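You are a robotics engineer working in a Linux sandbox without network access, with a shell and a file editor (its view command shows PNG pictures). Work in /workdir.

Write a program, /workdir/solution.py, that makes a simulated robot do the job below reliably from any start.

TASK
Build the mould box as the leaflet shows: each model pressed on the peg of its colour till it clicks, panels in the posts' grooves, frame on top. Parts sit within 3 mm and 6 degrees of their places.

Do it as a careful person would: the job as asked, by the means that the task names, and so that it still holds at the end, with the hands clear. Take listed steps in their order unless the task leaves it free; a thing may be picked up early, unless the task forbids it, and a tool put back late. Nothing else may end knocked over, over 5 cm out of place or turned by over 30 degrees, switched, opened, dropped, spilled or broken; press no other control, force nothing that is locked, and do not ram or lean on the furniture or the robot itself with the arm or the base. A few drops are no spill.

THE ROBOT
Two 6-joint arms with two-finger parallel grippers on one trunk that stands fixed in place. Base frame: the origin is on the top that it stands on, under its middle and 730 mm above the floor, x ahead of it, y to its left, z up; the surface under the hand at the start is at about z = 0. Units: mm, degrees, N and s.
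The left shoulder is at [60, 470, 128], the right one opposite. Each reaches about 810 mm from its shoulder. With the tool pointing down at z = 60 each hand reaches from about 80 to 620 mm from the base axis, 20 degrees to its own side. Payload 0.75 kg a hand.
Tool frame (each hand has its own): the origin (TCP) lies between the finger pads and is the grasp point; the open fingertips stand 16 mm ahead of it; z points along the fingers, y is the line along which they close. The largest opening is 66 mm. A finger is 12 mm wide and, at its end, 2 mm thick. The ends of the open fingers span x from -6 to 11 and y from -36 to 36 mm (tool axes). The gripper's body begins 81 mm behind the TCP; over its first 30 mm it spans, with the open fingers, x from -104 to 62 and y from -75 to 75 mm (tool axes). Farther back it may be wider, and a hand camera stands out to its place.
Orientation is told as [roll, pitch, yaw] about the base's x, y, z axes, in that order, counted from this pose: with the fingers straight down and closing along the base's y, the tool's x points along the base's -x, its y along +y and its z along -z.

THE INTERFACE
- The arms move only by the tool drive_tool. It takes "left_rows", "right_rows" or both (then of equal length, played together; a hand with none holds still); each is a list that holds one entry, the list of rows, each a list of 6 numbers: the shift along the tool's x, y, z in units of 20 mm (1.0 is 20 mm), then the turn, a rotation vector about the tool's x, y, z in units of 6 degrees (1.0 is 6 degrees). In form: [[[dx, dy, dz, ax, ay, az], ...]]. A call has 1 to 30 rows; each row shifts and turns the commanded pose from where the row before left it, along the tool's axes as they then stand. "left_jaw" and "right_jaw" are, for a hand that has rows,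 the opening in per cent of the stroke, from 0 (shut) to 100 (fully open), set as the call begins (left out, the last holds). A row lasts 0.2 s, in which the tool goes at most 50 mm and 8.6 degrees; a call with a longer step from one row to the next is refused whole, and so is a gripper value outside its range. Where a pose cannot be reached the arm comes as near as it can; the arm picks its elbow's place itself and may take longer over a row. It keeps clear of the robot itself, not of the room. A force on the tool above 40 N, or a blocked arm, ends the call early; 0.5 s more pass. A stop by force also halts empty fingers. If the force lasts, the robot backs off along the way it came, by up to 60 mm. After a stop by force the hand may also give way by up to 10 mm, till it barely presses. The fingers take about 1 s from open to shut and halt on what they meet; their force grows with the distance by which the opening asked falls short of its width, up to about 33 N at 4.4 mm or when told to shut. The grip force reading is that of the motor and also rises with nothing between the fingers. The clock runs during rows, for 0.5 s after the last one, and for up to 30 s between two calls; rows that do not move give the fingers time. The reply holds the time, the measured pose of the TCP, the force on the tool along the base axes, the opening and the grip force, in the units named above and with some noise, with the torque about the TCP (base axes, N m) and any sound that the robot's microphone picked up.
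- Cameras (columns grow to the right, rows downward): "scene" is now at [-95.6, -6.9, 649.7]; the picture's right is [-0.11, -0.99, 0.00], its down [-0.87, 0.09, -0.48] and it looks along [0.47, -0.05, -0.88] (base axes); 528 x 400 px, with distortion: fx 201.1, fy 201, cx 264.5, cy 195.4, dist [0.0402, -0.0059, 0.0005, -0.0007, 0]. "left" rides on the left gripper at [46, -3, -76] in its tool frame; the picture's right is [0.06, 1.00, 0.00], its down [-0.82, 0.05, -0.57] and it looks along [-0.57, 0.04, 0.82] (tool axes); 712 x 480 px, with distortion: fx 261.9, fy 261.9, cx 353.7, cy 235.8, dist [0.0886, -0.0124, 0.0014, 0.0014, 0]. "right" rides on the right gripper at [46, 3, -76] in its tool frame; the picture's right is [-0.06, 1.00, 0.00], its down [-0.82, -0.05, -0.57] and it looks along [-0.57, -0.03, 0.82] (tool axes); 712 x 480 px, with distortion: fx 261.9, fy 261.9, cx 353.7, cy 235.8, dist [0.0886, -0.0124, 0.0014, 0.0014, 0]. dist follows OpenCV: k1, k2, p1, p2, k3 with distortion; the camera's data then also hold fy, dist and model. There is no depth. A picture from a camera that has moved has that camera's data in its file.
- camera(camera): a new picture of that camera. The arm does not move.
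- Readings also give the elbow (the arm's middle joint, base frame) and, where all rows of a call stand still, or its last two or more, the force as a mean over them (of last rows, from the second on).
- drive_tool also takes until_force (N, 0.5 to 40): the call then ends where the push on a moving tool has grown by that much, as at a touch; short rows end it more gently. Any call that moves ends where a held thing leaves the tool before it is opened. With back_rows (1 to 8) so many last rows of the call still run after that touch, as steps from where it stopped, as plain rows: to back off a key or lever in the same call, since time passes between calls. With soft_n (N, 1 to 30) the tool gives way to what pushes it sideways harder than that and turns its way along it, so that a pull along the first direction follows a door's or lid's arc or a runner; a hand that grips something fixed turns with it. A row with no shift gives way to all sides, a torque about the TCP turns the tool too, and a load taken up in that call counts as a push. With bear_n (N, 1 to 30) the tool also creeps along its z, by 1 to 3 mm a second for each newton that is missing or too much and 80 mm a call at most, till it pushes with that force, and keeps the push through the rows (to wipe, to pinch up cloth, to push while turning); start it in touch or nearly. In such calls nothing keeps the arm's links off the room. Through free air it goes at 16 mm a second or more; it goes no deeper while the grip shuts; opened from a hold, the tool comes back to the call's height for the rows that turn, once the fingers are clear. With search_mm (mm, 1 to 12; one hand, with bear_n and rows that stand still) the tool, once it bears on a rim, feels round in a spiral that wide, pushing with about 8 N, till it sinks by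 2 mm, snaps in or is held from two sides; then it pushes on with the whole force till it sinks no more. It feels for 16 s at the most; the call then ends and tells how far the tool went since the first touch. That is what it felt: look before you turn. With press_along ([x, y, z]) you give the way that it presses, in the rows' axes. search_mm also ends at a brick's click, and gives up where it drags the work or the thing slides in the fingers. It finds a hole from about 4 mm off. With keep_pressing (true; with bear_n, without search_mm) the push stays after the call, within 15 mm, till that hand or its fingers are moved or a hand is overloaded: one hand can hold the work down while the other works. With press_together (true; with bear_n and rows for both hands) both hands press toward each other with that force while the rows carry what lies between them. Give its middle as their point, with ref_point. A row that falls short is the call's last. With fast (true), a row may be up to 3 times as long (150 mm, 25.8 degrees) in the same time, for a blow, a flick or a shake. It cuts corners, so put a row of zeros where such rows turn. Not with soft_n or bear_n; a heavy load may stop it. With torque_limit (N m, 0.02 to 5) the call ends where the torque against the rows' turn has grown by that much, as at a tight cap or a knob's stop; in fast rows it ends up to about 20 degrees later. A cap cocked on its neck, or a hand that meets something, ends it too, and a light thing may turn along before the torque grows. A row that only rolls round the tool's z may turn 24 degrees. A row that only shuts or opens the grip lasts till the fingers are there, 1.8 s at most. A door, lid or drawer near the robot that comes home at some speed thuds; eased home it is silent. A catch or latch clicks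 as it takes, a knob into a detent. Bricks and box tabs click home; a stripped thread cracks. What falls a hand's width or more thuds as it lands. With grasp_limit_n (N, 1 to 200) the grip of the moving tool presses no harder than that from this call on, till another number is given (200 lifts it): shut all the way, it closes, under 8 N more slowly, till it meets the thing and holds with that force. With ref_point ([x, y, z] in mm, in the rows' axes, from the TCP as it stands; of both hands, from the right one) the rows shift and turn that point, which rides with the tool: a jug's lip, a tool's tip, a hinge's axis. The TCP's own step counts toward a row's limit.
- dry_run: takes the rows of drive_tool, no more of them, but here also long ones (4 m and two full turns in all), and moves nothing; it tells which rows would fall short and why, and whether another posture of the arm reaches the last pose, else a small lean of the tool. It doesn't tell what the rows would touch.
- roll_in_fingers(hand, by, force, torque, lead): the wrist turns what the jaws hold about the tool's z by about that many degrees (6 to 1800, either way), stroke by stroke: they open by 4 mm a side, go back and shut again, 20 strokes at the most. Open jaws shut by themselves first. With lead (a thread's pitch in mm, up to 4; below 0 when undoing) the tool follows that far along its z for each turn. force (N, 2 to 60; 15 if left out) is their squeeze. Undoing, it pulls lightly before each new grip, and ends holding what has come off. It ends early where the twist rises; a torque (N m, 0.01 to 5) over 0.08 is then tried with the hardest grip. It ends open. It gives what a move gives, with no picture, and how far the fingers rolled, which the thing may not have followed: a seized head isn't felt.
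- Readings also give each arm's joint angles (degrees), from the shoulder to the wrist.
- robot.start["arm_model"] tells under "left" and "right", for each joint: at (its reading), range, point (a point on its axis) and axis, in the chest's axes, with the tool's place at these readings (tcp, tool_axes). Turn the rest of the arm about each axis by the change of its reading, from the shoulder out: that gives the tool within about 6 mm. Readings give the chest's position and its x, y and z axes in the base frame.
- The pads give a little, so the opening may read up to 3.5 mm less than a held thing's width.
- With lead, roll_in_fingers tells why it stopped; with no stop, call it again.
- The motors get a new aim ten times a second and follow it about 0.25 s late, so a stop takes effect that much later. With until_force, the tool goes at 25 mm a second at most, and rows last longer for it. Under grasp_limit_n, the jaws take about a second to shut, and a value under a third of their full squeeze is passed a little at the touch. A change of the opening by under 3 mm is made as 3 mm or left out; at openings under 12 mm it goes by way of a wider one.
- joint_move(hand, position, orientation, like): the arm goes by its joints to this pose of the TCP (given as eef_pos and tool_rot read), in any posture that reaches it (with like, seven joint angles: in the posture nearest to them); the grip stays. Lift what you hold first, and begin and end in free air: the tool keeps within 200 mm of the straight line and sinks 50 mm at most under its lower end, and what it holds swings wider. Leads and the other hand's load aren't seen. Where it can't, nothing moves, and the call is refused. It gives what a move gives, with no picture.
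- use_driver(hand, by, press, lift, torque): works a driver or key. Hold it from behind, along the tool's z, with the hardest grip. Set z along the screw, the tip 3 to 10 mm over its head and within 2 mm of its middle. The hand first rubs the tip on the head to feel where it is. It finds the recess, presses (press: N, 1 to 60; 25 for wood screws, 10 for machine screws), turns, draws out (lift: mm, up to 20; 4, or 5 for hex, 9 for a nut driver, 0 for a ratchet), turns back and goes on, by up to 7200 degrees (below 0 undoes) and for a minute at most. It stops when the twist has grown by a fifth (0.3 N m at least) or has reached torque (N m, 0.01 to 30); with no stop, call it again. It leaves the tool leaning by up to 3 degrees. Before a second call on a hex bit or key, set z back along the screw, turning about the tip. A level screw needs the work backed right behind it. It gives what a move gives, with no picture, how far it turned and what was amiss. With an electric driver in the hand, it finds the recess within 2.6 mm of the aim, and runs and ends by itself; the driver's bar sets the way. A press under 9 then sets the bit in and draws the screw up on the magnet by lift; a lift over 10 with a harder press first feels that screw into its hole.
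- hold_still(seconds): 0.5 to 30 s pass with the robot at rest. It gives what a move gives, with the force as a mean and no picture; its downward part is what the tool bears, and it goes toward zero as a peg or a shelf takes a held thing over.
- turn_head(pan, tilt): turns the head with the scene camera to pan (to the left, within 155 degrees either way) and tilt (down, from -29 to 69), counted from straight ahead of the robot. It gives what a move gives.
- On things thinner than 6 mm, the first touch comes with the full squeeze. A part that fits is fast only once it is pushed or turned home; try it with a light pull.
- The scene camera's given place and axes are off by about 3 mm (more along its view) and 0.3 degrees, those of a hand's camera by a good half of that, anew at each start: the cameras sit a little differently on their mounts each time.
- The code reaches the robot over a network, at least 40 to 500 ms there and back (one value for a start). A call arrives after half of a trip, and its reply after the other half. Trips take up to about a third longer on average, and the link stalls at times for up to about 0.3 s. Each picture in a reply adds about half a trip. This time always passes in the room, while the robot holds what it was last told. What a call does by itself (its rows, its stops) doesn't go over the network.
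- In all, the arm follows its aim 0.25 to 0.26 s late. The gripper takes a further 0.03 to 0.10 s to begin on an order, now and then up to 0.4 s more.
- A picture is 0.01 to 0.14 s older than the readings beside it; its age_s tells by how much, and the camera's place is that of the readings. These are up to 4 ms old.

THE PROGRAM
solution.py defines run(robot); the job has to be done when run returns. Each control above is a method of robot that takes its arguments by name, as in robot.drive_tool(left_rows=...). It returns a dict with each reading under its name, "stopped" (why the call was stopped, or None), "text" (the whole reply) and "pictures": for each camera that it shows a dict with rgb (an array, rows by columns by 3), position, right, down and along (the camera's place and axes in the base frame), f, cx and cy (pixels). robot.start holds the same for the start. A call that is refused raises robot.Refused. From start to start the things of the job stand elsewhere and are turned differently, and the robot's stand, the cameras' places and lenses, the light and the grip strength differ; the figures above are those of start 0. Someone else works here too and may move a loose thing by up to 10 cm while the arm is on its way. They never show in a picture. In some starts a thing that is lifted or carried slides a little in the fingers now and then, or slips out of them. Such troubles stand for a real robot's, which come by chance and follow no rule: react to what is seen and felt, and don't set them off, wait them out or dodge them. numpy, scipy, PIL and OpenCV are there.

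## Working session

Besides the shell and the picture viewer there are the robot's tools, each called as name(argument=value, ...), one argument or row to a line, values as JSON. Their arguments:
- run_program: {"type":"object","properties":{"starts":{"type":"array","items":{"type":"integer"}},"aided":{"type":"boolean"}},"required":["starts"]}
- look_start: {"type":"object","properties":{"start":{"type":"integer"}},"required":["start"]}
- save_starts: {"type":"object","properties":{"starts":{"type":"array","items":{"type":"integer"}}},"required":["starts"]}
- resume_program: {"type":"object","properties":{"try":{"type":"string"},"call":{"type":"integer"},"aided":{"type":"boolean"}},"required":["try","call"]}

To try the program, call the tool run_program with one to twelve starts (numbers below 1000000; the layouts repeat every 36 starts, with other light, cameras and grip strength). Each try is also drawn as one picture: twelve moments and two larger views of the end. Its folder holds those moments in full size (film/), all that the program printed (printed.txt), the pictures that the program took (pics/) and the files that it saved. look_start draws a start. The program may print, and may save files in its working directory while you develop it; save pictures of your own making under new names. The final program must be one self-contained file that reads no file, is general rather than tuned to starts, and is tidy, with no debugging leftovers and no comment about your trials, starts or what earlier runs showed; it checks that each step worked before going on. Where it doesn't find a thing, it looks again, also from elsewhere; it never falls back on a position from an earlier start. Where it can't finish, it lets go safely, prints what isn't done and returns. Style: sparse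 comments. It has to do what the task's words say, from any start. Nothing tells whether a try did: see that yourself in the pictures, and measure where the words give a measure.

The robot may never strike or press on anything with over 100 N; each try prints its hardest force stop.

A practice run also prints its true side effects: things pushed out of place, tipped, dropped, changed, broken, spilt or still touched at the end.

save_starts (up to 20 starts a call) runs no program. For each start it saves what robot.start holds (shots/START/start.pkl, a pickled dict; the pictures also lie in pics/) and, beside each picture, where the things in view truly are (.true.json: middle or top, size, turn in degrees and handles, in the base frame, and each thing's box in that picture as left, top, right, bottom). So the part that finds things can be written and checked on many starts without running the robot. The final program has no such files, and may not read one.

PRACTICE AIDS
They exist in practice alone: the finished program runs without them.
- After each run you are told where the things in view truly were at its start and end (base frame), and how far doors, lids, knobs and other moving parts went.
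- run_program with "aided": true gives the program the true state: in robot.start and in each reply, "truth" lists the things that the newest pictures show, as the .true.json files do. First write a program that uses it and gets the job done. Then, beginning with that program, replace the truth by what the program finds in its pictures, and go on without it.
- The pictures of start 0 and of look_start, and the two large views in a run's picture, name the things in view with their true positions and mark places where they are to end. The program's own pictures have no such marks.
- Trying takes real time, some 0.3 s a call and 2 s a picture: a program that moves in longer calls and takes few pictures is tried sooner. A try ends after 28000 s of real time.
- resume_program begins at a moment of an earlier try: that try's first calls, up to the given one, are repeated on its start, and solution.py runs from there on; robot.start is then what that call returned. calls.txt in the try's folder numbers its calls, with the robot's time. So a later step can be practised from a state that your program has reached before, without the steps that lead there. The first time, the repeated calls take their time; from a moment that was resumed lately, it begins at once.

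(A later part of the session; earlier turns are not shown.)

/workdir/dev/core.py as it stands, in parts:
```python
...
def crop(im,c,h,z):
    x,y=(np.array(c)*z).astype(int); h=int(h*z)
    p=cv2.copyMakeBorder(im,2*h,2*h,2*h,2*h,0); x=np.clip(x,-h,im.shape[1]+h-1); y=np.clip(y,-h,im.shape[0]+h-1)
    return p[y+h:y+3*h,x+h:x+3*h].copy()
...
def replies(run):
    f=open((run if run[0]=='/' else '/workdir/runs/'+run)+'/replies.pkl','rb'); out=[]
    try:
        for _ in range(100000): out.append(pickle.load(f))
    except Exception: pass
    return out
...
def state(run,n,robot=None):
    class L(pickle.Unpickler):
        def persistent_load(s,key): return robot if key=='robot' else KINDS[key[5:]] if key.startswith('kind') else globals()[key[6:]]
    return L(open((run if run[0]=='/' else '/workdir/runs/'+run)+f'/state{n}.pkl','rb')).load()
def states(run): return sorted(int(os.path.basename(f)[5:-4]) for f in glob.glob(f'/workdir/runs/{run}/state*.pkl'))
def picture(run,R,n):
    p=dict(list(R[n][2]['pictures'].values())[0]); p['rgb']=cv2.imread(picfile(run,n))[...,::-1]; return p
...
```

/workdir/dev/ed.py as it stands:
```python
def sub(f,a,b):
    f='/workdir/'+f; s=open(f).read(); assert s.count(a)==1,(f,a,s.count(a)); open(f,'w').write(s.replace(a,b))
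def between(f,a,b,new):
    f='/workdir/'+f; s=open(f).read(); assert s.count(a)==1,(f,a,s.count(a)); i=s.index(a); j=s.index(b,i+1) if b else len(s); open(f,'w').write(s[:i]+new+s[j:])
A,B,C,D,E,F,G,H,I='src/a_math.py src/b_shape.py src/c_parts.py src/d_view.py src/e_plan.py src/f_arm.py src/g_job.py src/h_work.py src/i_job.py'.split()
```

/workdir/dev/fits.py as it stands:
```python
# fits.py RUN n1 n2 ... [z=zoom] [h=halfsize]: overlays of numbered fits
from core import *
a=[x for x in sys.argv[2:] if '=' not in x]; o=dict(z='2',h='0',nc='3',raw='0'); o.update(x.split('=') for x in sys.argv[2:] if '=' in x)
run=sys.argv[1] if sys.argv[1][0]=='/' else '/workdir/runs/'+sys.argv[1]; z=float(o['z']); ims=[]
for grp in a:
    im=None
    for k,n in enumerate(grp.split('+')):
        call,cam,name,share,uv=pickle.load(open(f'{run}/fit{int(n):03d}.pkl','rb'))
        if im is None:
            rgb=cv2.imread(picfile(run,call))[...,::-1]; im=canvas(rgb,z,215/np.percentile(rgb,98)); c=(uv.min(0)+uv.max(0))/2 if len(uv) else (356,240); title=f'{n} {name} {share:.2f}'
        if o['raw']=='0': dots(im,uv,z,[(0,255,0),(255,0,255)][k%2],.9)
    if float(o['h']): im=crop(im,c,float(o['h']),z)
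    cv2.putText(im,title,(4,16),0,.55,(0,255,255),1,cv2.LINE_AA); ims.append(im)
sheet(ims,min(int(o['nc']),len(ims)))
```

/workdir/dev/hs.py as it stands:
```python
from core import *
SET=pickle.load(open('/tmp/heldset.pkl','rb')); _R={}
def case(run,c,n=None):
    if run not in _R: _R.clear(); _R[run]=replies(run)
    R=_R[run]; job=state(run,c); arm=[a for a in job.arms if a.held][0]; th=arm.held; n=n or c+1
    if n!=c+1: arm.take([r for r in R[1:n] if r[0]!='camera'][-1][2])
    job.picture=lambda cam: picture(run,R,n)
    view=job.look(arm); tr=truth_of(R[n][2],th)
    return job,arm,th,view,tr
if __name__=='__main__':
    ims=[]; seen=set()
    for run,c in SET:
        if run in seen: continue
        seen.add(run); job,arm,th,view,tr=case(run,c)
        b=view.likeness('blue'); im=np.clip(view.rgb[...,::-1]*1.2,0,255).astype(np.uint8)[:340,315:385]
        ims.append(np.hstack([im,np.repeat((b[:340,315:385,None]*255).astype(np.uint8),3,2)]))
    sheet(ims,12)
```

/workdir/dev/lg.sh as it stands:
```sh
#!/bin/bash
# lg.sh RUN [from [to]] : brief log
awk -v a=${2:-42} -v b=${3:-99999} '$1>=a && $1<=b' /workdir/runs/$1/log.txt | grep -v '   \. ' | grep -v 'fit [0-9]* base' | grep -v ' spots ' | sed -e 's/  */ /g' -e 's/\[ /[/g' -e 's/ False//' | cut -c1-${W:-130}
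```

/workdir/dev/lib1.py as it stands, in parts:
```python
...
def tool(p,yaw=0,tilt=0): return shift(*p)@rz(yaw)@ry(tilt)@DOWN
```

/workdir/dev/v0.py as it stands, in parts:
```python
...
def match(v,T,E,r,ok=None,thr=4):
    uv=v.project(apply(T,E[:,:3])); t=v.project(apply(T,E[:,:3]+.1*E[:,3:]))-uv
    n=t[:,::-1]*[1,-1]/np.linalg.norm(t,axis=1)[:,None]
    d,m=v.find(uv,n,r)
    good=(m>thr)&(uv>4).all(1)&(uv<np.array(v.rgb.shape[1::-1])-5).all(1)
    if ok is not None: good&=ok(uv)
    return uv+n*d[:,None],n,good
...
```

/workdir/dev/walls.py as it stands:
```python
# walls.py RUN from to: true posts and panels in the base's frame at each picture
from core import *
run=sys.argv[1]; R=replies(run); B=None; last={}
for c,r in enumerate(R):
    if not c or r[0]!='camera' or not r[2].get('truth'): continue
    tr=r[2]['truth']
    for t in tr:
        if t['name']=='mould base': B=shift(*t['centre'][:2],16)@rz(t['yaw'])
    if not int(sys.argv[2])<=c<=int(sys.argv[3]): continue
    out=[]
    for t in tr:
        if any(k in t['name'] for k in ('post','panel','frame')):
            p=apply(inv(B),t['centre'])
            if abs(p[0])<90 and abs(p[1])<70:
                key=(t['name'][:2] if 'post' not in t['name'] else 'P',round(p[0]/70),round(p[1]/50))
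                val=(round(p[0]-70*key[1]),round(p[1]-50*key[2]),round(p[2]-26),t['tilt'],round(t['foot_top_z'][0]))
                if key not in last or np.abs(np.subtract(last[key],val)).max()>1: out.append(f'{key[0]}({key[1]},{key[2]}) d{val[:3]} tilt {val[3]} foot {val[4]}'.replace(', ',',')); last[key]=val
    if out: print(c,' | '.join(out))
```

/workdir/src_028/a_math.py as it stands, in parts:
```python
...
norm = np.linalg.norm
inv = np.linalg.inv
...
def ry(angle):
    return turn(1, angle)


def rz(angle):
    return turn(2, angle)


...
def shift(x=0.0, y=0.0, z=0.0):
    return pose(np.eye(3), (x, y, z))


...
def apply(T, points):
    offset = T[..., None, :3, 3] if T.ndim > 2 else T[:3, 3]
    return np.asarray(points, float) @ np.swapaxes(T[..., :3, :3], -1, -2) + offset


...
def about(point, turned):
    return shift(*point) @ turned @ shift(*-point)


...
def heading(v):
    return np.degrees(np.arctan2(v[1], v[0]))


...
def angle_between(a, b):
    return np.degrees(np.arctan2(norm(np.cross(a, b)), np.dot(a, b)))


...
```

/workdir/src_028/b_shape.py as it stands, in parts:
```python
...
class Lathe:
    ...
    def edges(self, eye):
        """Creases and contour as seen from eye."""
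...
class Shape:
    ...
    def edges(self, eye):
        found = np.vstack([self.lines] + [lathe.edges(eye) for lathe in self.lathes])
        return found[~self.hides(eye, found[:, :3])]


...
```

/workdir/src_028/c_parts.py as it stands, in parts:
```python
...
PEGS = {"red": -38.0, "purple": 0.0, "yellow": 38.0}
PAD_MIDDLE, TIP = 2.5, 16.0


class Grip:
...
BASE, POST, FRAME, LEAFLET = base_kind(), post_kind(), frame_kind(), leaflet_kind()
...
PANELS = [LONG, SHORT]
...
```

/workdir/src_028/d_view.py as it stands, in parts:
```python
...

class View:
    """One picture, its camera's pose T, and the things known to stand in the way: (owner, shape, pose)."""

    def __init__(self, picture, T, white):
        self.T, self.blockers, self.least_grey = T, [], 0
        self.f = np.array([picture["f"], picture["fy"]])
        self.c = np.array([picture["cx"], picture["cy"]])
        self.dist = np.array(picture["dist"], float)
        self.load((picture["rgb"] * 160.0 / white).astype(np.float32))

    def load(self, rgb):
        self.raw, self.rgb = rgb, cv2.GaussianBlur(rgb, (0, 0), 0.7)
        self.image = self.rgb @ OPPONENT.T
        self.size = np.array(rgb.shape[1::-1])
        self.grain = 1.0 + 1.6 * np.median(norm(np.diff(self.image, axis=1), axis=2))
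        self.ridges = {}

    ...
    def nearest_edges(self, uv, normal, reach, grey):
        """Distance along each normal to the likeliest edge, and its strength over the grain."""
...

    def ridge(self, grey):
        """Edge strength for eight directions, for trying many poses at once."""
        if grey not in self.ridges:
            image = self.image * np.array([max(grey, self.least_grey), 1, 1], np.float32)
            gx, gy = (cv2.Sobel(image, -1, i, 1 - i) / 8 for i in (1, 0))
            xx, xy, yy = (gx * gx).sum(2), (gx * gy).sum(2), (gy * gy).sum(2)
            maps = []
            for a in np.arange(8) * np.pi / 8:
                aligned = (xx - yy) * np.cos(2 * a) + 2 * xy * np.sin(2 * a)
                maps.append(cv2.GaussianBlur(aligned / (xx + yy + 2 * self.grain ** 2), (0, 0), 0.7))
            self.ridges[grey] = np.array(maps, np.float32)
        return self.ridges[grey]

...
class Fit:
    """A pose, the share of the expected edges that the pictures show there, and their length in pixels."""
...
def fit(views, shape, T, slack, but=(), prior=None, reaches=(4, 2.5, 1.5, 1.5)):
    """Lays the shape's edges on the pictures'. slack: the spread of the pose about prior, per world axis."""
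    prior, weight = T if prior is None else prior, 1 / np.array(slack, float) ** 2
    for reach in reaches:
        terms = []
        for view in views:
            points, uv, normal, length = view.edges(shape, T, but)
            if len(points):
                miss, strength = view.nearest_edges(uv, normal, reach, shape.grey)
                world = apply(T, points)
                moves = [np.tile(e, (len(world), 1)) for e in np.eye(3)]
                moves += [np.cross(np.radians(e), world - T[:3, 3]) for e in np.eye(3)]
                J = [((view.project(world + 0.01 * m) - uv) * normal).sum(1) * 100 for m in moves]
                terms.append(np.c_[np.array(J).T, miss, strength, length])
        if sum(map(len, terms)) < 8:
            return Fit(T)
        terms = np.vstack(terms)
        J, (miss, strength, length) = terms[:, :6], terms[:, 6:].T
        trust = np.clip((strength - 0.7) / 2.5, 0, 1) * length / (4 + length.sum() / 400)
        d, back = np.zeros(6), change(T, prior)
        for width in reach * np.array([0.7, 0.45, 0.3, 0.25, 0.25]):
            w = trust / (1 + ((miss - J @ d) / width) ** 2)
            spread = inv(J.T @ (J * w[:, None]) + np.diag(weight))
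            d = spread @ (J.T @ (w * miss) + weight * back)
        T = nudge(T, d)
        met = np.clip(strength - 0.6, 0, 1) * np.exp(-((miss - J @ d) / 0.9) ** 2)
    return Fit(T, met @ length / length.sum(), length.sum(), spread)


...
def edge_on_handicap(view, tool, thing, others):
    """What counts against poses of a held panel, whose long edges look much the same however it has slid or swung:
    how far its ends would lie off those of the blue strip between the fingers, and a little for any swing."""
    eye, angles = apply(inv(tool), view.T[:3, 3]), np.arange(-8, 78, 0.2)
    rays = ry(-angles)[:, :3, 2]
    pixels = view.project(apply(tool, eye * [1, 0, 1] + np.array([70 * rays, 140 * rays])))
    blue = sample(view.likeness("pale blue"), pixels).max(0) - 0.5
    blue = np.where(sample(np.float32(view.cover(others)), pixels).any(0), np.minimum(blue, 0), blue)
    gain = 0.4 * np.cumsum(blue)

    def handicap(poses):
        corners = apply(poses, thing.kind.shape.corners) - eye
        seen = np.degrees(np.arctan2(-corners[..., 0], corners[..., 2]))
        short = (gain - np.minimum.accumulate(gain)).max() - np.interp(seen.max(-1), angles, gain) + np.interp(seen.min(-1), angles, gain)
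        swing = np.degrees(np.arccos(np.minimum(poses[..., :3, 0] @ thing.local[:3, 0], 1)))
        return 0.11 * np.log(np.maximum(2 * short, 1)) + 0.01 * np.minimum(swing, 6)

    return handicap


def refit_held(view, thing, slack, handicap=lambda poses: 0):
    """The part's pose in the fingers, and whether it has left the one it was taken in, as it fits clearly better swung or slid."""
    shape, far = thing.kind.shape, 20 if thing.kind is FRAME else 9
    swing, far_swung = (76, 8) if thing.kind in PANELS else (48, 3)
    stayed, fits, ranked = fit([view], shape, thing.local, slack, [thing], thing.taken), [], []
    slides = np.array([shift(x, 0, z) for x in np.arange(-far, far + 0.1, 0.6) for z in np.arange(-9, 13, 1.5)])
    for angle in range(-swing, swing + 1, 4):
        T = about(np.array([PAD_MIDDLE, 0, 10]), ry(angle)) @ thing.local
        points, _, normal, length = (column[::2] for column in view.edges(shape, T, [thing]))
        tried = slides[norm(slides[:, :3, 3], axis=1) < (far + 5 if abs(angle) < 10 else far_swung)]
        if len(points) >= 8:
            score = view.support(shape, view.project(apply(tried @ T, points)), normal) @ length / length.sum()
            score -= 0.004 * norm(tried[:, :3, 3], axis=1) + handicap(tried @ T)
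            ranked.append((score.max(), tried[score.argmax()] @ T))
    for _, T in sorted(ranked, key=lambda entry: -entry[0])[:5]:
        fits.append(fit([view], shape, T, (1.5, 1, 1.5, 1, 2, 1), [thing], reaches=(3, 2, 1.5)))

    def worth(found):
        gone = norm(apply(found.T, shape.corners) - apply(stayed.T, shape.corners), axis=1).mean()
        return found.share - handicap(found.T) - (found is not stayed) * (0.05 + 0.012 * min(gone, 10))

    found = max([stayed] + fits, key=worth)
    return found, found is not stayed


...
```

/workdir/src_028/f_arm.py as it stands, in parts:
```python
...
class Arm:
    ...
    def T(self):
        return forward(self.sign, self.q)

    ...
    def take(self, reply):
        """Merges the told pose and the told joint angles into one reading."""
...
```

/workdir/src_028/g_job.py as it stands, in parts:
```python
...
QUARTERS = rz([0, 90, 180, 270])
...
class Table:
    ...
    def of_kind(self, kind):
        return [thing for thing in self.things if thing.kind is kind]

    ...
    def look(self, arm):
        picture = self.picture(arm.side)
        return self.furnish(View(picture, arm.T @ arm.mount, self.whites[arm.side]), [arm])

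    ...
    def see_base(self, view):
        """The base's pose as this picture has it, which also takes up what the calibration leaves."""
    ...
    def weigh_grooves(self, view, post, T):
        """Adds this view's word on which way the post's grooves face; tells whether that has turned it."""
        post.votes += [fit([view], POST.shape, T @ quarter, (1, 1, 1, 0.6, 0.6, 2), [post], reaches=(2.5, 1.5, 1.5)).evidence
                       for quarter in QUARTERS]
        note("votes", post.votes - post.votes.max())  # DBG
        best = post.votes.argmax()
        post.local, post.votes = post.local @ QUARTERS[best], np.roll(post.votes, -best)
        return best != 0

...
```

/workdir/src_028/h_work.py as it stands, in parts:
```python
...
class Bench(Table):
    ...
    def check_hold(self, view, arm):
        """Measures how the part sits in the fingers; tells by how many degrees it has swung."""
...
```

View /workdir/view/a.png

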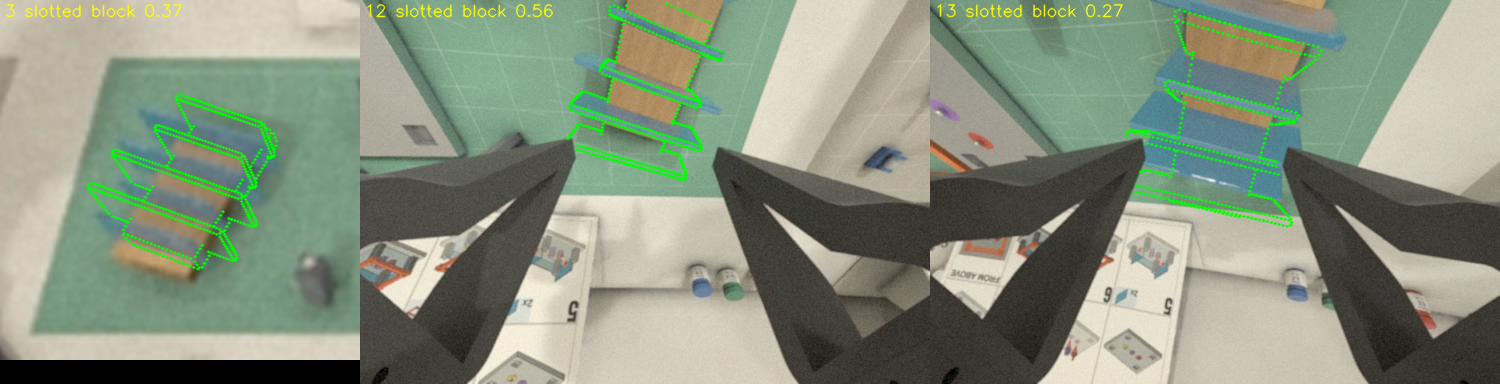

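```bash
cd /workdir && W=150 dev/lg.sh 028_start86 305 329 | grep -v seated; python3 dev/walls.py 028_start86 300 400; W=150 dev/lg.sh 028_start86 361 400 | head -8
```

```text
 311 928.0 == long panel
 311 928.0 plan long panel 1.40 -1 0 [413.43 -29.62 16. ] lean 29.32 30.00 None
 314 942.1 fit 92 slotted block 0.74 2005 [351.98 197.45 -0.18]
 314 942.1 fit 93 long panel 0.78 582 [405.88 197.02 7.99]
 319 952.8 gripped 4.00 5 [-0.43 0.31 0.09 -0.4 -0.29 0.11]
 321 960.4 == long panel
 322 960.4 fit 94 held long panel 0.74 596 [30.98 0.09 45.63] [7.47 0.08 3.25] [0.05 -0.35 0.14] SLID
 322 960.4 handiest [0.36]
 322 960.4 handiest [0.62 2.33]
 324 967.8 hover 63.50 [-0.72 0.54 1.77 0.03 0. 0.14]
 326 980.6 levelled [-0.12 7.42 46.19 0.05 0.06 0.08] [4.1 -4. 0.7]
 327 987.1 centred [-0.06 1.04 31.57 0.18 0.03 0. ] [0.3 0.7 -1.1]
 328 987.1 fit 96 held long panel 0.85 610 [30.97 0.72 45.65] [-0.02 0.31 0.02] [-0.6 0.04 0.35] 
 329 991.4 entered 0 [4.74 2.4 11.26 -0.64 -0.68 -0. ] [-12.2 17.7 3.1]
303 P(-1,-1) d(1,0,0) tilt 0 foot 6 | P(1,-1) d(0,0,0) tilt 0 foot 6 | P(-1,1) d(0,0,0) tilt 0 foot 6 | P(1,1) d(0,0,0) tilt 1 foot 6 | lo(0,1) d(1,0,31) tilt 1 foot 47
311 lo(0,1) d(0,0,0) tilt 0 foot 16
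322 lo(0,-1) d(-4,-1,65) tilt 1 foot 80
328 P(-1,-1) d(-3,0,1) tilt 7 foot 6 | lo(0,-1) d(-5,0,30) tilt 1 foot 45
332 P(-1,-1) d(0,0,0) tilt 0 foot 6 | lo(0,-1) d(-3,-3,68) tilt 1 foot 84
341 P(-1,-1) d(-5,-2,3) tilt 10 foot 7 | lo(0,-1) d(-7,-2,35) tilt 1 foot 50
345 lo(0,-1) d(-4,-6,69) tilt 2 foot 83
351 P(-1,-1) d(-5,-1,1) tilt 11 foot 6 | lo(0,-1) d(-9,-5,34) tilt 20 foot 30
354 P(-1,-1) d(0,0,0) tilt 0 foot 6 | lo(0,-1) d(-8,-7,69) tilt 20 foot 65
 361 1104.2 levelled [-0.28 5.93 50.15 -0.68 -0.01 -0.31] [-9.9 12.2 -5.2]
 361 1104.2 !! TROUBLE Unreachable the left arm can't get there
 361 1104.2 == long panel
 361 1104.2 plan long panel inf
 361 1104.2 plan long panel inf
 361 1104.2 !! TROUBLE Trouble no way to bring the long panel to its place
 361 1104.2 == long panel
 361 1104.2 plan long panel inf
```

```bash
cd /workdir && W=150 dev/lg.sh 028_start79 | grep -E "votes|plan post|== post|seated post|TROUBLE|fit [0-9]+ (held )?post" | head -64; cd dev; python3 - <<'EOF'
from core import *
R=replies('028_start79')
last={}
for c,r in enumerate(R):
    if c and r[0]=='camera':
        for t in r[2].get('truth') or []:
            if 'post' in t['name'] and t['centre'][2]==42:
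                k=(round(t['centre'][0]/40),round(t['centre'][1]/40))
                if k not in last: last[k]=1; print(c,t['centre'],t['yaw'])
EOF
```

```text
 123 306.7 == post
 126 317.1 fit 40 post 0.66 534 [409.38 347.28 -0.62]
 126 317.1 votes [-21.22 0. -33.82 -60.57]
 126 317.1 plan post 0.38 -1 3 [304.09 -47.14 6. ] lean 15.00 15.00 None
 129 327.6 fit 41 post 0.79 540 [408.17 347.68 -2.1 ]
 129 327.6 votes [0. -124.72 -197.88 -68.45]
 137 348.7 == post
 138 348.7 fit 43 held post 0.77 636 [16.39 0.49 56.1 ] [0.2 0.43 -0.02] [-0.09 0.36 -0.01] 
 138 348.7 votes [0. -283.6 -386.11 -97.18]
 148 368.2 fit 46 seated post 0.75 515 [301.65 -50.79 4.65] [0.03 -0.12 -1.44 0.64 -0.13 -0.27]
 148 368.2 votes [0. -353.02 -486.14 -129.49]
 148 368.2 == post
 151 376.9 fit 47 post 0.65 525 [550.56 269.95 -0.57]
 151 376.9 votes [-36.29 0. -30.16 -67.82]
 151 376.9 plan post 2.27 -1 0 [273.71 -146.66 6. ] lean 29.82 30.00 None
 153 383.2 fit 48 post 0.68 982 [551.06 270.3 -2.31]
 153 383.2 votes [0. -59.46 -207.82 -148.64]
 164 404.6 == post
 165 404.6 fit 50 held post 0.56 1193 [25.89 1.08 53.43] [-1.58 0.63 1.06] [-0.57 0.9 0.47] 
 165 404.6 votes [0. -95.3 -266.52 -174.15]
 175 433.6 fit 53 seated post 0.69 912 [274.09 -145.18 5.5 ] [-0.12 -0.53 -1.32 0.66 -0.12 0.16]
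 175 433.6 votes [0. -122.87 -421.87 -301.32]
 175 433.6 == post
 178 441.0 fit 54 post 0.67 450 [214.72 215.43 -0.27]
 178 441.0 votes [-30.44 -60.18 -26.23 0. ]
 178 441.0 plan post 4.18 -1 None [250. 40. 0.] lean 0.39 0.00 None
 180 448.8 fit 55 post 0.69 700 [213.75 215.12 -0.83]
 180 448.8 votes [0. -81.12 -159.63 -78.84]
 190 467.9 fit 56 held post 0.67 873 [2.01 0.29 59.24] [-0.3 0.33 0.31] [0.07 0.48 0. ] 
 190 467.9 votes [0. -92.79 -258.8 -174.78]
 196 477.3 fit 57 post 0.69 702 [248.69 41.16 -0.13]
 196 477.3 votes [0. -142.2 -369.14 -234.43]
 196 477.3 == post
 196 477.3 plan post 0.07 1 1 [408.21 -185.23 6. ] lean 0.52 0.00 None
 200 494.5 fit 58 post 0.70 650 [251.44 43.67 -1.76]
 200 494.5 votes [0. -233.06 -490.95 -271.52]
 210 521.4 == post
 211 521.4 fit 60 held post 0.64 844 [1.64 0.63 58.72] [-0.33 0.43 0.81] [-0.32 0.39 0.15] 
 211 521.4 votes [0. -298.38 -600.66 -313.83]
 219 538.9 fit 63 seated post 0.67 609 [410.18 -180.77 5.6 ] [-0.42 0.93 -0.68 1.03 0.28 -0.2 ]
 219 538.9 votes [0. -316.74 -662.1 -351.55]
 219 538.9 == post
 223 553.0 fit 64 post 0.61 441 [378.45 83.16 -0.21]
 223 553.0 votes [-31.01 -42.78 -14.25 0. ]
 223 553.0 plan post 1.42 1 2 [439.03 -85.81 6. ] lean 29.91 30.00 None
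 226 567.5 fit 65 post 0.79 1025 [380.66 86.84 -1.2 ]
 226 567.5 votes [-79.47 -306.62 -188.46 0. ]
 226 567.5 !! TROUBLE Trouble the post doesn't lie as it did
 226 567.5 == post
 229 580.2 fit 66 post 0.61 434 [377.96 83.56 -0.36]
 229 580.2 votes [0. -42.05 -288.23 -207.16]
 229 580.2 plan post 1.43 1 2 [439.03 -85.81 6. ] lean 29.85 30.00 None
 232 594.2 fit 67 post 0.74 1208 [380.54 86.75 -1.11]
 232 594.2 votes [0. -161.51 -530.49 -360.26]
 241 612.1 == post
 242 612.1 fit 69 held post 0.61 1138 [28.16 0.1 50.73] [-0.78 0.3 0.94] [-0.31 0.79 -1.16] 
 242 612.1 votes [0. -150.33 -606.01 -463.93]
 251 631.5 fit 72 seated post 0.61 1024 [438.68 -85.3 4.65] [0.34 0.3 -1.31 -0.9 0.12 -0.74]
 251 631.5 votes [0. -121.98 -653.92 -540.38]
 336 886.1 !! TROUBLE Trouble the long panel won't go into its place
 413 1127.6 !! TROUBLE Trouble the long panel won't go into its place
 492 1368.9 !! TROUBLE Trouble the long panel won't go into its place
 564 1584.4 !! TROUBLE Trouble the long panel won't go into its place
 576 1621.2 !! TROUBLE Unreachable the left arm can't get there
148 [297.0, -54.0, 42.0] 74.0
175 [268.0, -148.0, 42.0] 163.0
219 [402.0, -189.0, 42.0] -107.0
251 [431.0, -94.0, 42.0] 73.0
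```

```bash
cd /workdir && python3 dev/fits.py 028_start79 64 65 69 72 z=1.6 h=95 nc=4; cp view/a.png view/b.png; python3 dev/fits.py 028_start79 64 65 69 72 z=1.6 h=95 nc=4 raw=1; python3 - <<'EOF'
from PIL import Image
a,b=Image.open('/workdir/view/a.png'),Image.open('/workdir/view/b.png')
o=Image.new('RGB',(a.width,a.height+b.height)); o.paste(a,(0,0)); o.paste(b,(0,a.height)); o.save('/workdir/view/a.png'); print(o.size)
EOF
cat dev/core.py; sed -n 1,40p dev/rp.py
```

```text
(1216, 608)
import glob,pickle,json,sys,os
def _load0(parts='abc'):
    for f in sorted(glob.glob('/workdir/src/*.py')):
        if os.path.basename(f)[0] in parts: exec(compile(open(f).read(),f,'exec'),globals())
_load0(os.environ.get('PARTS','abcdefghi'))
np.set_printoptions(precision=2,suppress=True,linewidth=170)
def load(run,n):
    d=pickle.load(open(f'/workdir/runs/{run}/{n}.pkl','rb')); return d,list(d['pictures'].values())[0]
def canvas(rgb,z=2,gain=1.):
    return cv2.resize((255*np.clip(gain*rgb[...,::-1]/255.,0,1)**.7).astype(np.uint8),None,fx=z,fy=z,interpolation=cv2.INTER_CUBIC)
def dots(im,uv,z=2,col=(0,255,0),r=1.):
    for u in (np.asarray(uv)+.5)*z-.5:
        if abs(u).max()<1e4: cv2.circle(im,tuple((u*16).astype(int)),int(16*r),col,-1,cv2.LINE_AA,4)
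    return im
def crop(im,c,h,z):
    x,y=(np.array(c)*z).astype(int); h=int(h*z)
    p=cv2.copyMakeBorder(im,2*h,2*h,2*h,2*h,0); x=np.clip(x,-h,im.shape[1]+h-1); y=np.clip(y,-h,im.shape[0]+h-1)
    return p[y+h:y+3*h,x+h:x+3*h].copy()
def sheet(ims,nc,name='a'):
    h=max(i.shape[0] for i in ims); w=max(i.shape[1] for i in ims)
    ims=[cv2.copyMakeBorder(i,0,h-i.shape[0],0,w-i.shape[1],0) for i in ims]
    while len(ims)%nc: ims.append(ims[0]*0)
    cv2.imwrite(f'/workdir/view/{name}.png',np.vstack([np.hstack(ims[i:i+nc]) for i in range(0,len(ims),nc)]))

def replies(run):
    f=open((run if run[0]=='/' else '/workdir/runs/'+run)+'/replies.pkl','rb'); out=[]
    try:
        for _ in range(100000): out.append(pickle.load(f))
    except Exception: pass
    return out
_PF={}
def picfile(run,call):
    run=run if run[0]=='/' else '/workdir/runs/'+run
    if run not in _PF:
        R=replies(run); calls=[i for i,r in enumerate(R) if i and r[0]=='camera']
        files=sorted((f for f in glob.glob(run+'/pics/*.png') if int(os.path.basename(f).split('_')[0])>0),key=lambda f:int(os.path.basename(f).split('_')[0]))
        _PF[run]=dict(zip(calls,files[len(files)-len(calls):] if len(files)>len(calls)+1 else files))
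    return _PF[run][call]

# ---- replaying states
def note(*a): pass
def show(*a): pass
def check(*a): pass
def checkpoint(*a): pass
KINDS={k.name:k for k in MODELS+[BASE,POST,FRAME,LEAFLET,LONG,SHORT,RACK]}
NAMES={"base":"mould base","post":"corner post","frame":"tie frame","long panel":"long side panel","short panel":"short side panel","cask":"model cask","buoy":"model buoy","capstan":"model capstan"}
def state(run,n,robot=None):
    class L(pickle.Unpickler):
        def persistent_load(s,key): return robot if key=='robot' else KINDS[key[5:]] if key.startswith('kind') else globals()[key[6:]]
    return L(open((run if run[0]=='/' else '/workdir/runs/'+run)+f'/state{n}.pkl','rb')).load()
def states(run): return sorted(int(os.path.basename(f)[5:-4]) for f in glob.glob(f'/workdir/runs/{run}/state*.pkl'))
def picture(run,R,n):
    p=dict(list(R[n][2]['pictures'].values())[0]); p['rgb']=cv2.imread(picfile(run,n))[...,::-1]; return p
def truth_of(r,thing):
    c=[t for t in r['truth'] if t['name']==NAMES[thing.kind.name]]
    return min(c,key=lambda t:norm(np.array(t['centre'])-thing.middle)) if c else None
from hs import *
E=[]
for run,c in SET[int(sys.argv[1])::2]:
    job,arm,th,view,tr=case(run,c); t0=th.taken
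    job.check_hold(view,arm)
    T=th.T; d=np.array(tr['centre'])-th.middle; tt=min(tr['tilt'],180-tr['tilt']); t=angle_between(T[:3,2],[0,0,1])
    e=np.array([d@T[:3,0],d[2],tt-min(t,180-t)]); E.append(e)
    if abs(e[1:]).max()>3.5: print(run[:3],run[9:],c,th.kind.name[0],int(th.taken is not t0),e.round(0))
print('over 3.5:',(np.abs(E)>3.5).sum(0))
```

View /workdir/view/a.png

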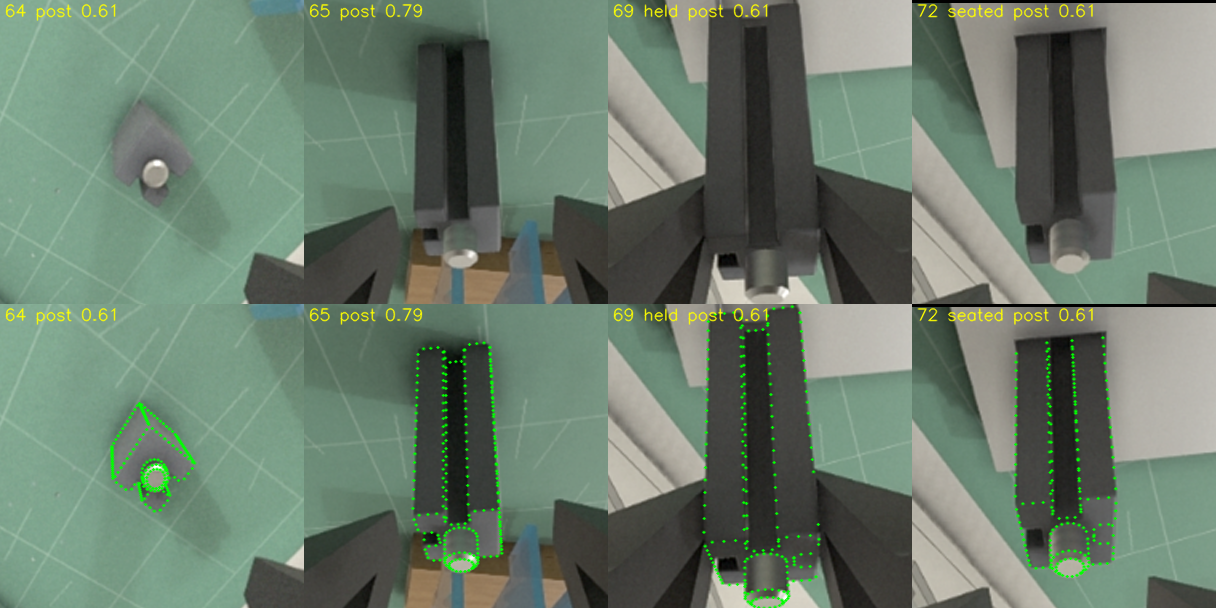

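```bash
cd /workdir && cat dev/hs.py; sed -n 1,30p dev/twinset.py; python3 dev/fits.py 028_start86 94 96 z=1.1 nc=2; cp view/a.png view/b.png; python3 dev/fits.py 028_start86 94 96 z=1.1 nc=2 raw=1; python3 - <<'EOF'
from PIL import Image
a,b=Image.open('/workdir/view/a.png'),Image.open('/workdir/view/b.png')
w=a.width//2; o=Image.new('RGB',(4*260,a.height))
for i,(im,k) in enumerate(((a,0),(b,0),(a,1),(b,1))): o.paste(im.crop((k*w+w//2-130,0,k*w+w//2+130,a.height)),(260*i,0))
o.save('/workdir/view/a.png'); print(o.size)
EOF
```

```text
from core import *
SET=pickle.load(open('/tmp/heldset.pkl','rb')); _R={}
def case(run,c,n=None):
    if run not in _R: _R.clear(); _R[run]=replies(run)
    R=_R[run]; job=state(run,c); arm=[a for a in job.arms if a.held][0]; th=arm.held; n=n or c+1
    if n!=c+1: arm.take([r for r in R[1:n] if r[0]!='camera'][-1][2])
    job.picture=lambda cam: picture(run,R,n)
    view=job.look(arm); tr=truth_of(R[n][2],th)
    return job,arm,th,view,tr
if __name__=='__main__':
    ims=[]; seen=set()
    for run,c in SET:
        if run in seen: continue
        seen.add(run); job,arm,th,view,tr=case(run,c)
        b=view.likeness('blue'); im=np.clip(view.rgb[...,::-1]*1.2,0,255).astype(np.uint8)[:340,315:385]
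        ims.append(np.hstack([im,np.repeat((b[:340,315:385,None]*255).astype(np.uint8),3,2)]))
    sheet(ims,12)
# collects post views: (tag, picture, camera pose, white, blockers' arm pose/width, fitted pose with true twin, held?)
from core import *
import re
out=[]
for run in sorted(glob.glob('/workdir/runs/019_start*')+glob.glob('/workdir/runs/020_start*')):
    run=os.path.basename(run); R=replies(run); S=states(run)
    for l in open(f'/workdir/runs/{run}/log.txt'):
        m=re.match(r'\s*(\d+)\s+[\d.]+ fit (\d+) (held |seated |)post ([\d.]+) \d+ \[(.*?)\]',l)
        if not m: continue
        n=int(m.group(1)); what=m.group(3).strip(); p=np.array(m.group(5).split(),float)
        job=state(run,max(s for s in S if s<n)); side=R[n][1]['camera']; arm=[a for a in job.arms if a.side==side][0]
        arm.take([r for r in R[1:n] if r[0]!='camera'][-1][2])
        if what=='held':
            if out[-1][2]=='held': continue
            th=arm.held; T=arm.T@th.local; c=th.middle
        else: c=p+[0,0,35]
        tr=[t for t in R[n][2]['truth'] if t['name']=='corner post']
        if not tr: continue
        t=min(tr,key=lambda t:norm(np.array(t['centre'])-c))
        if norm(np.array(t['centre'])-c)>20 or t['tilt']>6: print('skip',run,n,t); continue
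        if what=='held':
            T=min((T@rz(a) for a in(0,90,180,270)),key=lambda T:abs((heading(T[:3,0])-t['yaw'])%360-180))
        else: T=shift(*p)@rz(t['yaw']+180)
        out.append((run,n,what,picture(run,R,n),arm.T@arm.mount,job.whites[side],arm.T,arm.width,T))
for o in out: o[3]['rgb']=np.ascontiguousarray(o[3]['rgb'])
pickle.dump(out,open('twinset.pkl','wb')); print(len(out))
(1040, 528)
```

View /workdir/view/a.png

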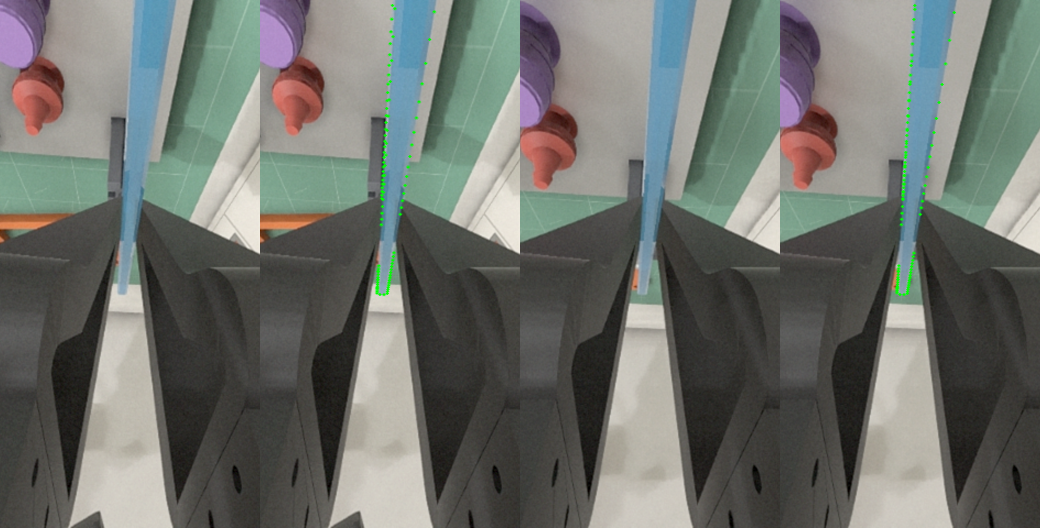

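```bash
cd /workdir/dev && cat > hp.py <<'EOF'
# held panels at first look over the seat: error (along, z, tilt) before and after check_hold, corrected by the base's seen offset
from hs import *
import re
def cases(prefixes):
    for d in sorted(sum((glob.glob(f'/workdir/runs/{p}_start*') for p in prefixes),[])):
        run=os.path.basename(d); L=[l for l in open(d+'/log.txt') if '   . ' not in l]; prev=''
        for i,l in enumerate(L):
            m=re.match(r'\s*(\d+)\s+[\d.]+ == (long|short) panel',l)
            if m and i+1<len(L) and ' held ' in L[i+1] and 'gripped' in L[i-1] and int(L[i+1].split()[0])==int(m.group(1))+1: yield run,int(m.group(1))
if __name__=='__main__':
  out=[]
  for run,c in list(cases(['026','027','028']))[int(sys.argv[1])::2]:
    job,arm,th,view,tr=case(run,c); T0=th.T; t0=th.taken
    job.check_hold(view,arm); T1=th.T
    tb=[t for t in _R[run][c+1][2]['truth'] if t['name']=='mould base'] if 0 else [t for t in replies(run)[c+1][2]['truth'] if t['name']=='mould base']
    if not tb or not tr: continue
    try: B=job.see_base(view)
    except Lost: continue
    true=B[:3,3]+np.array(tr['centre'])-[*tb[0]['centre'][:2],16]
    tt=min(tr['tilt'],180-tr['tilt']); ax=T1[:3,0]*np.sign(T1[:3,0]@arm.T[:3,0])
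    def err(T):
        d=true-apply(T,th.kind.shape.middle); t=angle_between(T[:3,2],[0,0,1]); return [d@ax,d[2],tt-min(t,180-t)]
    lean=np.degrees(np.arctan2(th.local[0,2],-th.local[2,2])) if abs(th.local[2,2])>.3 else 0
    out.append((run,c,th.kind.name[0],th.taken is not t0,lean,err(T0),err(T1)))
  pickle.dump(out,open(f'/tmp/hp{sys.argv[1]}.pkl','wb'))
EOF
(timeout 500 python3 hp.py 0 &) ; timeout 500 python3 hp.py 1; sleep 6; cat > hp2.py <<'EOF'
import pickle,numpy as np
np.set_printoptions(precision=1,suppress=True)
O=sum((pickle.load(open(f'/tmp/hp{i}.pkl','rb')) for i in (0,1)),[])
a=np.array([o[5] for o in O]); b=np.array([o[6] for o in O]); print(len(O),'rms before',np.sqrt((a**2).mean(0)),'after',np.sqrt((b**2).mean(0)),'mean',a.mean(0),b.mean(0))
for o in sorted(O):
    if o[3] or max(abs(np.array(o[5]+o[6])))>3: print(o[0][:3],o[0][9:],o[1],o[2],'SLID' if o[3] else '    ',round(o[4]),np.array(o[5]),np.array(o[6]))
EOF
python3 hp2.py
```

```text
106 rms before [1.1 2.  0.5] after [1.4 0.9 0.6] mean [-0.  -0.   0.1] [-0.2  0.3 -0.1]
026 10 400 s SLID -34 [ 0.9 -1.6  3.3] [ 0.5  0.6 -0.4]
026 26 253 l SLID 4 [-1.1 -5.1  0.7] [-6.4 -0.5 -3. ]
026 26 316 s      0 [-2.9  0.2 -0.2] [-3.   0.3 -0.5]
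026 29 277 l SLID 15 [ 1.3 -7.6  1.9] [-3.9  0.1  1.7]
026 31 254 l SLID 15 [ 1.8 -4.9 -0.1] [-0.8 -2.4 -0.5]
027 43 318 s SLID -28 [ -0.5 -12.2   0.7] [ 0.5  0.  -0.6]
027 49 361 s      0 [ 1.4 -4.3 -0.2] [ 1.5 -4.1 -0.9]
028 70 431 s SLID -31 [ 0.9 -0.4 -0.4] [ 1.8 -0.1 -0.8]
028 76 355 s SLID -15 [ 1.2 -0.5 -0.5] [ 0.6  0.2 -0.3]
028 86 321 l SLID -30 [-0.6 -7.7  0.8] [-5.5 -1.1  0.9]
```

```bash
cd /workdir/dev && cat > tw.py <<'EOF'
# groove votes: margins of the true twin under several scorings
from core import *
import re
def views(run):
    R=replies(run); S=states(run); held=False
    for l in open(f'/workdir/runs/{run}/log.txt'):
        m=re.match(r'\s*(\d+)\s+[\d.]+ fit (\d+) (held |seated |)post ([\d.]+) (\d+) \[(.*?)\]',l)
        if not m or int(m.group(5))<100 or float(m.group(4))<.4: continue
        n=int(m.group(1)); what=m.group(3).strip(); p=np.array(m.group(6).split(),float)
        if what=='held' and held: continue
        held=what=='held'
        job=state(run,max(s for s in S if s<n)); side=R[n][1]['camera']; arm=[a for a in job.arms if a.side==side][0]
        if any(t.seat is not None for k in PANELS for t in job.of_kind(k)) or any(a.held and a.held.kind in PANELS for a in job.arms): break
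        if all(t.seat is not None for t in job.of_kind(POST)): break
        if held and (not arm.held or max(s for s in S if s<n)!=n-1): continue
        arm.take([r for r in R[1:n] if r[0]!='camera'][-1][2])
        c=arm.held.middle if held else p+[0,0,35]
        tr=[t for t in R[n][2]['truth'] if t['name']=='corner post']
        if not tr: continue
        t=min(tr,key=lambda t:norm(np.array(t['centre'])-c))
        if norm(np.array(t['centre'])-c)>20 or t['tilt']>6: continue
        job.picture=lambda cam: picture(run,R,n)
        th=arm.held or min(job.of_kind(POST),key=lambda th:norm(th.middle-c))
        view=job.look(arm)
        if held:
            job.weigh_grooves=lambda *a:False; job.check_hold(view,arm)
            T=min((th.T@rz(a) for a in(0,90,180,270)),key=lambda T:abs((heading(T[:3,0])-t['yaw'])%360-180))
        else:
            view.blockers=[b for b in view.blockers if b[0] is arm or norm(b[0].middle-c)>15 and b[0].holder is not arm]
            T=fit([view],POST.shape,shift(*p)@rz(t['yaw']+180),(1,1,1,1,1,3),[th]).T
        yield n,what,view,th,T
if __name__=='__main__':
    out=[]
    for d in sorted(sum((glob.glob(f'/workdir/runs/{p}_start*') for p in ('026','027','028')),[]))[int(sys.argv[1])::2]:
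        run=os.path.basename(d)
        for n,what,view,th,T in views(run):
            row=[]
            for q in QUARTERS:
                f=fit([view],POST.shape,T@q,(1,1,1,.6,.6,2),[th],reaches=(2.5,1.5,1.5))
                pts,uv,normal,length=view.edges(POST.shape,f.T,[th]); miss,strength=view.nearest_edges(uv,normal,1.5,1)
                row.append((f.evidence,np.float32(np.c_[pts,uv,normal,length,miss,strength])))
            out.append((run,n,what,row))
    pickle.dump(out,open(f'/tmp/tw{sys.argv[1]}.pkl','wb')); print(len(out))
EOF
(timeout 560 python3 tw.py 0 &) ; time timeout 560 python3 tw.py 1; sleep 5
cat > tw2.py <<'EOF'
from core import *
O=sum((pickle.load(open(f'/tmp/tw{i}.pkl','rb')) for i in (0,1)),[])
def crowd(e,w,s=8):
    uv,n,L=e[:,3:5],e[:,5:7],e[:,7]; d=uv[None]-uv[:,None]
    perp=(d*n[:,None]).sum(-1); K=np.exp(-.5*(perp/w)**2-.5*((d*d).sum(-1)-perp**2)/s**2)*(n@n.T)**4
    return np.maximum(K@L/(2.5*s),1)
def score(e,w,base=.3):
    met=np.clip(e[:,9]-.6,0,1)*np.exp(-(e[:,8]/.9)**2)
    return (met-base)@(e[:,7]/(crowd(e,w) if w else 1))
def report(name,S):
    m=S[:,0]-S[:,1:].max(1); W=np.array([o[2] for o in O])
    print(name,' | '.join(f'{k or "table"}: n {(W==k).sum()} wrong {(m[W==k]<0).sum()} min {m[W==k].min():.0f} p5 {np.percentile(m[W==k],5):.0f} med {np.median(m[W==k]):.0f}' for k in ('','held','seated')))
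    return m
report('now  ',np.array([[r[0] for r in o[3]] for o in O]))
for w,b in ((0,.3),(.8,.3),(1.3,.3),(2,.3),(1.3,.5),(2,.5),(1.3,.15)):
    m=report(f'{w} {b}',np.array([[score(r[1],w,b) for r in o[3]] for o in O]))
    if (w,b)==(1.3,.3): print([(O[i][0][:3]+O[i][0][9:],O[i][1],O[i][2],round(m[i])) for i in np.argsort(m)[:10]])
EOF
python3 tw2.py
```

```text
266
real	2m18.589s
user	2m1.859s
sys	0m6.549s
Traceback (most recent call last):
  File "/workdir/dev/tw2.py", line 2, in <module>
    O=sum((pickle.load(open(f'/tmp/tw{i}.pkl','rb')) for i in (0,1)),[])
  File "/workdir/dev/tw2.py", line 2, in <genexpr>
    O=sum((pickle.load(open(f'/tmp/tw{i}.pkl','rb')) for i in (0,1)),[])
                       ~~~~^^^^^^^^^^^^^^^^^^^^^^^^
FileNotFoundError: [Errno 2] No such file or directory: '/tmp/tw0.pkl'
```

```bash
cd /workdir/dev && for i in $(seq 1 30); do [ -f /tmp/tw0.pkl ] && break; sleep 3; done; sleep 1; python3 tw2.py
```

```text
now   table: n 304 wrong 8 min -144 p5 10 med 33 | held: n 136 wrong 2 min -13 p5 9 med 31 | seated: n 136 wrong 0 min 12 p5 27 med 41
0 0.3 table: n 304 wrong 8 min -143 p5 9 med 33 | held: n 136 wrong 0 min 2 p5 11 med 32 | seated: n 136 wrong 0 min 13 p5 28 med 41
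0.8 0.3 table: n 304 wrong 0 min 3 p5 16 med 32 | held: n 136 wrong 0 min 4 p5 11 med 31 | seated: n 136 wrong 0 min 10 p5 23 med 41
1.3 0.3 table: n 304 wrong 0 min 3 p5 16 med 31 | held: n 136 wrong 0 min 2 p5 11 med 31 | seated: n 136 wrong 0 min 8 p5 19 med 40
[('02624', 144, 'held', 2), ('02873', 182, '', 3), ('02856', 230, 'held', 5), ('02863', 205, 'held', 6), ('02870', 243, 'held', 7), ('02871', 169, '', 7), ('02870', 331, 'seated', 8), ('02879', 219, 'seated', 8), ('02740', 176, '', 8), ('0261', 153, '', 9)]
2 0.3 table: n 304 wrong 0 min 4 p5 16 med 31 | held: n 136 wrong 1 min -3 p5 11 med 31 | seated: n 136 wrong 0 min 7 p5 18 med 39
1.3 0.5 table: n 304 wrong 19 min -38 p5 -3 med 28 | held: n 136 wrong 25 min -49 p5 -24 med 23 | seated: n 136 wrong 16 min -35 p5 -12 med 33
2 0.5 table: n 304 wrong 19 min -36 p5 -3 med 28 | held: n 136 wrong 28 min -47 p5 -23 med 22 | seated: n 136 wrong 17 min -35 p5 -11 med 33
1.3 0.15 table: n 304 wrong 0 min 1 p5 12 med 30 | held: n 136 wrong 0 min 6 p5 12 med 32 | seated: n 136 wrong 0 min 13 p5 22 med 37
```

```bash
cd /workdir/dev && python3 - <<'EOF'
from ed import *
# --- groove votes
sub(D,'''class View:
''','''def matched(miss, strength):
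    return np.clip(strength - 0.6, 0, 1) * np.exp(-(miss / 0.9) ** 2)


class View:
''')
sub(D,'''    def ridge(self, grey):
''','''    def evidence(self, shape, T, but):
        """How much more of the shape's edges shows than by chance, counting edges that coincide in the picture once."""
        _, uv, normal, length = self.edges(shape, T, but)
        if not len(uv):
            return 0.0
        apart = uv - uv[:, None]
        across = (apart * normal[:, None]).sum(2) ** 2
        overlap = np.exp(-across / 2 - ((apart ** 2).sum(2) - across) / 128) * (normal @ normal.T) ** 4
        met = matched(*self.nearest_edges(uv, normal, 1.5, shape.grey))
        return (met - 0.25) @ (length / np.maximum(overlap @ length / 20, 1))

    def ridge(self, grey):
''')
sub(D,'''        met = np.clip(strength - 0.6, 0, 1) * np.exp(-((miss - J @ d) / 0.9) ** 2)
    return Fit(T, met @ length / length.sum(), length.sum(), spread)''','''    return Fit(T, matched(miss - J @ d, strength) @ length / length.sum(), length.sum(), spread)''')
sub(G,'''        post.votes += [fit([view], POST.shape, T @ quarter, (1, 1, 1, 0.6, 0.6, 2), [post], reaches=(2.5, 1.5, 1.5)).evidence
                       for quarter in QUARTERS]
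''','''        twins = [fit([view], POST.shape, twin, (1, 1, 1, 0.6, 0.6, 2), [post], reaches=(2.5, 1.5, 1.5)) for twin in T @ QUARTERS]
        post.votes += [view.evidence(POST.shape, twin.T, [post]) for twin in twins]
''')
# --- gravity prior for held panels
sub(D,'''    how far its ends would lie off those of the blue strip between the fingers, and a little for any swing."""''',
'''    how far its ends would lie off those of the blue strip between the fingers, and a little for a swing or a level slide."""''')
sub(D,'''    gain = 0.4 * np.cumsum(blue)
''','''    gain, level = 0.4 * np.cumsum(blue), np.cross(tool[2, :3], (0, 1, 0))
''')
sub(D,'''        return 0.11 * np.log(np.maximum(2 * short, 1)) + 0.01 * np.minimum(swing, 6)
''','''        aside = abs((apply(poses @ inv(thing.local), [PIVOT])[..., 0, :] - PIVOT) @ level)
        return 0.11 * np.log(np.maximum(2 * short, 1)) + 0.01 * np.minimum(swing, 6) + 0.012 * aside
''')
sub(D,"about(np.array([PAD_MIDDLE, 0, 10]), ry(angle))","about(PIVOT, ry(angle))")
sub(C,"PAD_MIDDLE, TIP = 2.5, 16.0\n","PAD_MIDDLE, TIP = 2.5, 16.0\nPIVOT = np.array([PAD_MIDDLE, 0, 10])  # round which a held part swings\n")
EOF
(timeout 500 python3 hp.py 0 &) ; timeout 500 python3 hp.py 1; sleep 6; python3 hp2.py; ls /tmp/heldset.pkl && { (python3 rp.py 0 &); python3 rp.py 1; sleep 5; }
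```

```text
106 rms before [1.1 2.  0.5] after [1.1 0.9 0.5] mean [-0.  -0.   0.1] [-0.1  0.3 -0.1]
026 10 400 s SLID -34 [ 0.9 -1.6  3.3] [ 0.5  0.6 -0.4]
026 26 253 l SLID 2 [-1.3 -5.1  0.7] [-3.3  0.1 -0.5]
026 26 316 s      0 [-2.9  0.2 -0.2] [-3.   0.3 -0.5]
026 29 277 l SLID 15 [ 1.3 -7.6  1.9] [0.9 3.2 1.5]
026 31 254 l SLID 14 [ 1.7 -5.  -0.1] [ 1.1 -0.9 -0.8]
027 43 318 s SLID -29 [ -0.6 -12.2   0.7] [-0.5 -0.4  0.1]
027 44 358 s SLID -17 [1.4 1.  0.4] [-0.1 -0.7 -1.8]
027 49 361 s      0 [ 1.4 -4.3 -0.2] [ 1.5 -4.1 -0.9]
028 70 340 l SLID -31 [-0.2  1.3  0.3] [-0.5  1.8 -0.7]
028 76 355 s SLID -15 [ 1.2 -0.5 -0.5] [ 0.6  0.2 -0.3]
028 86 321 l SLID -31 [-0.8 -7.7  0.8] [-1.4 -0.9 -0. ]
/tmp/heldset.pkl
024 24 258 l 1 [-4. -4. -2.]
024 24 282 l 1 [-4. -4. -3.]
024 24 306 l 1 [-4. -4. -2.]
024 24 418 s 0 [ 0. -5.  1.]
025 16 346 s 0 [2. 2. 7.]
025 16 364 s 1 [-7. -3.  4.]
025 26 326 s 0 [25. 28. 55.]
over 3.5: [16  5  3]
024 24 244 l 1 [-3. -4. -3.]
024 24 506 s 0 [-0. -5. -0.]
025 16 339 s 1 [ 1.  4. -0.]
025 26 335 s 0 [-5. 38.  5.]
over 3.5: [13  4  1]
```

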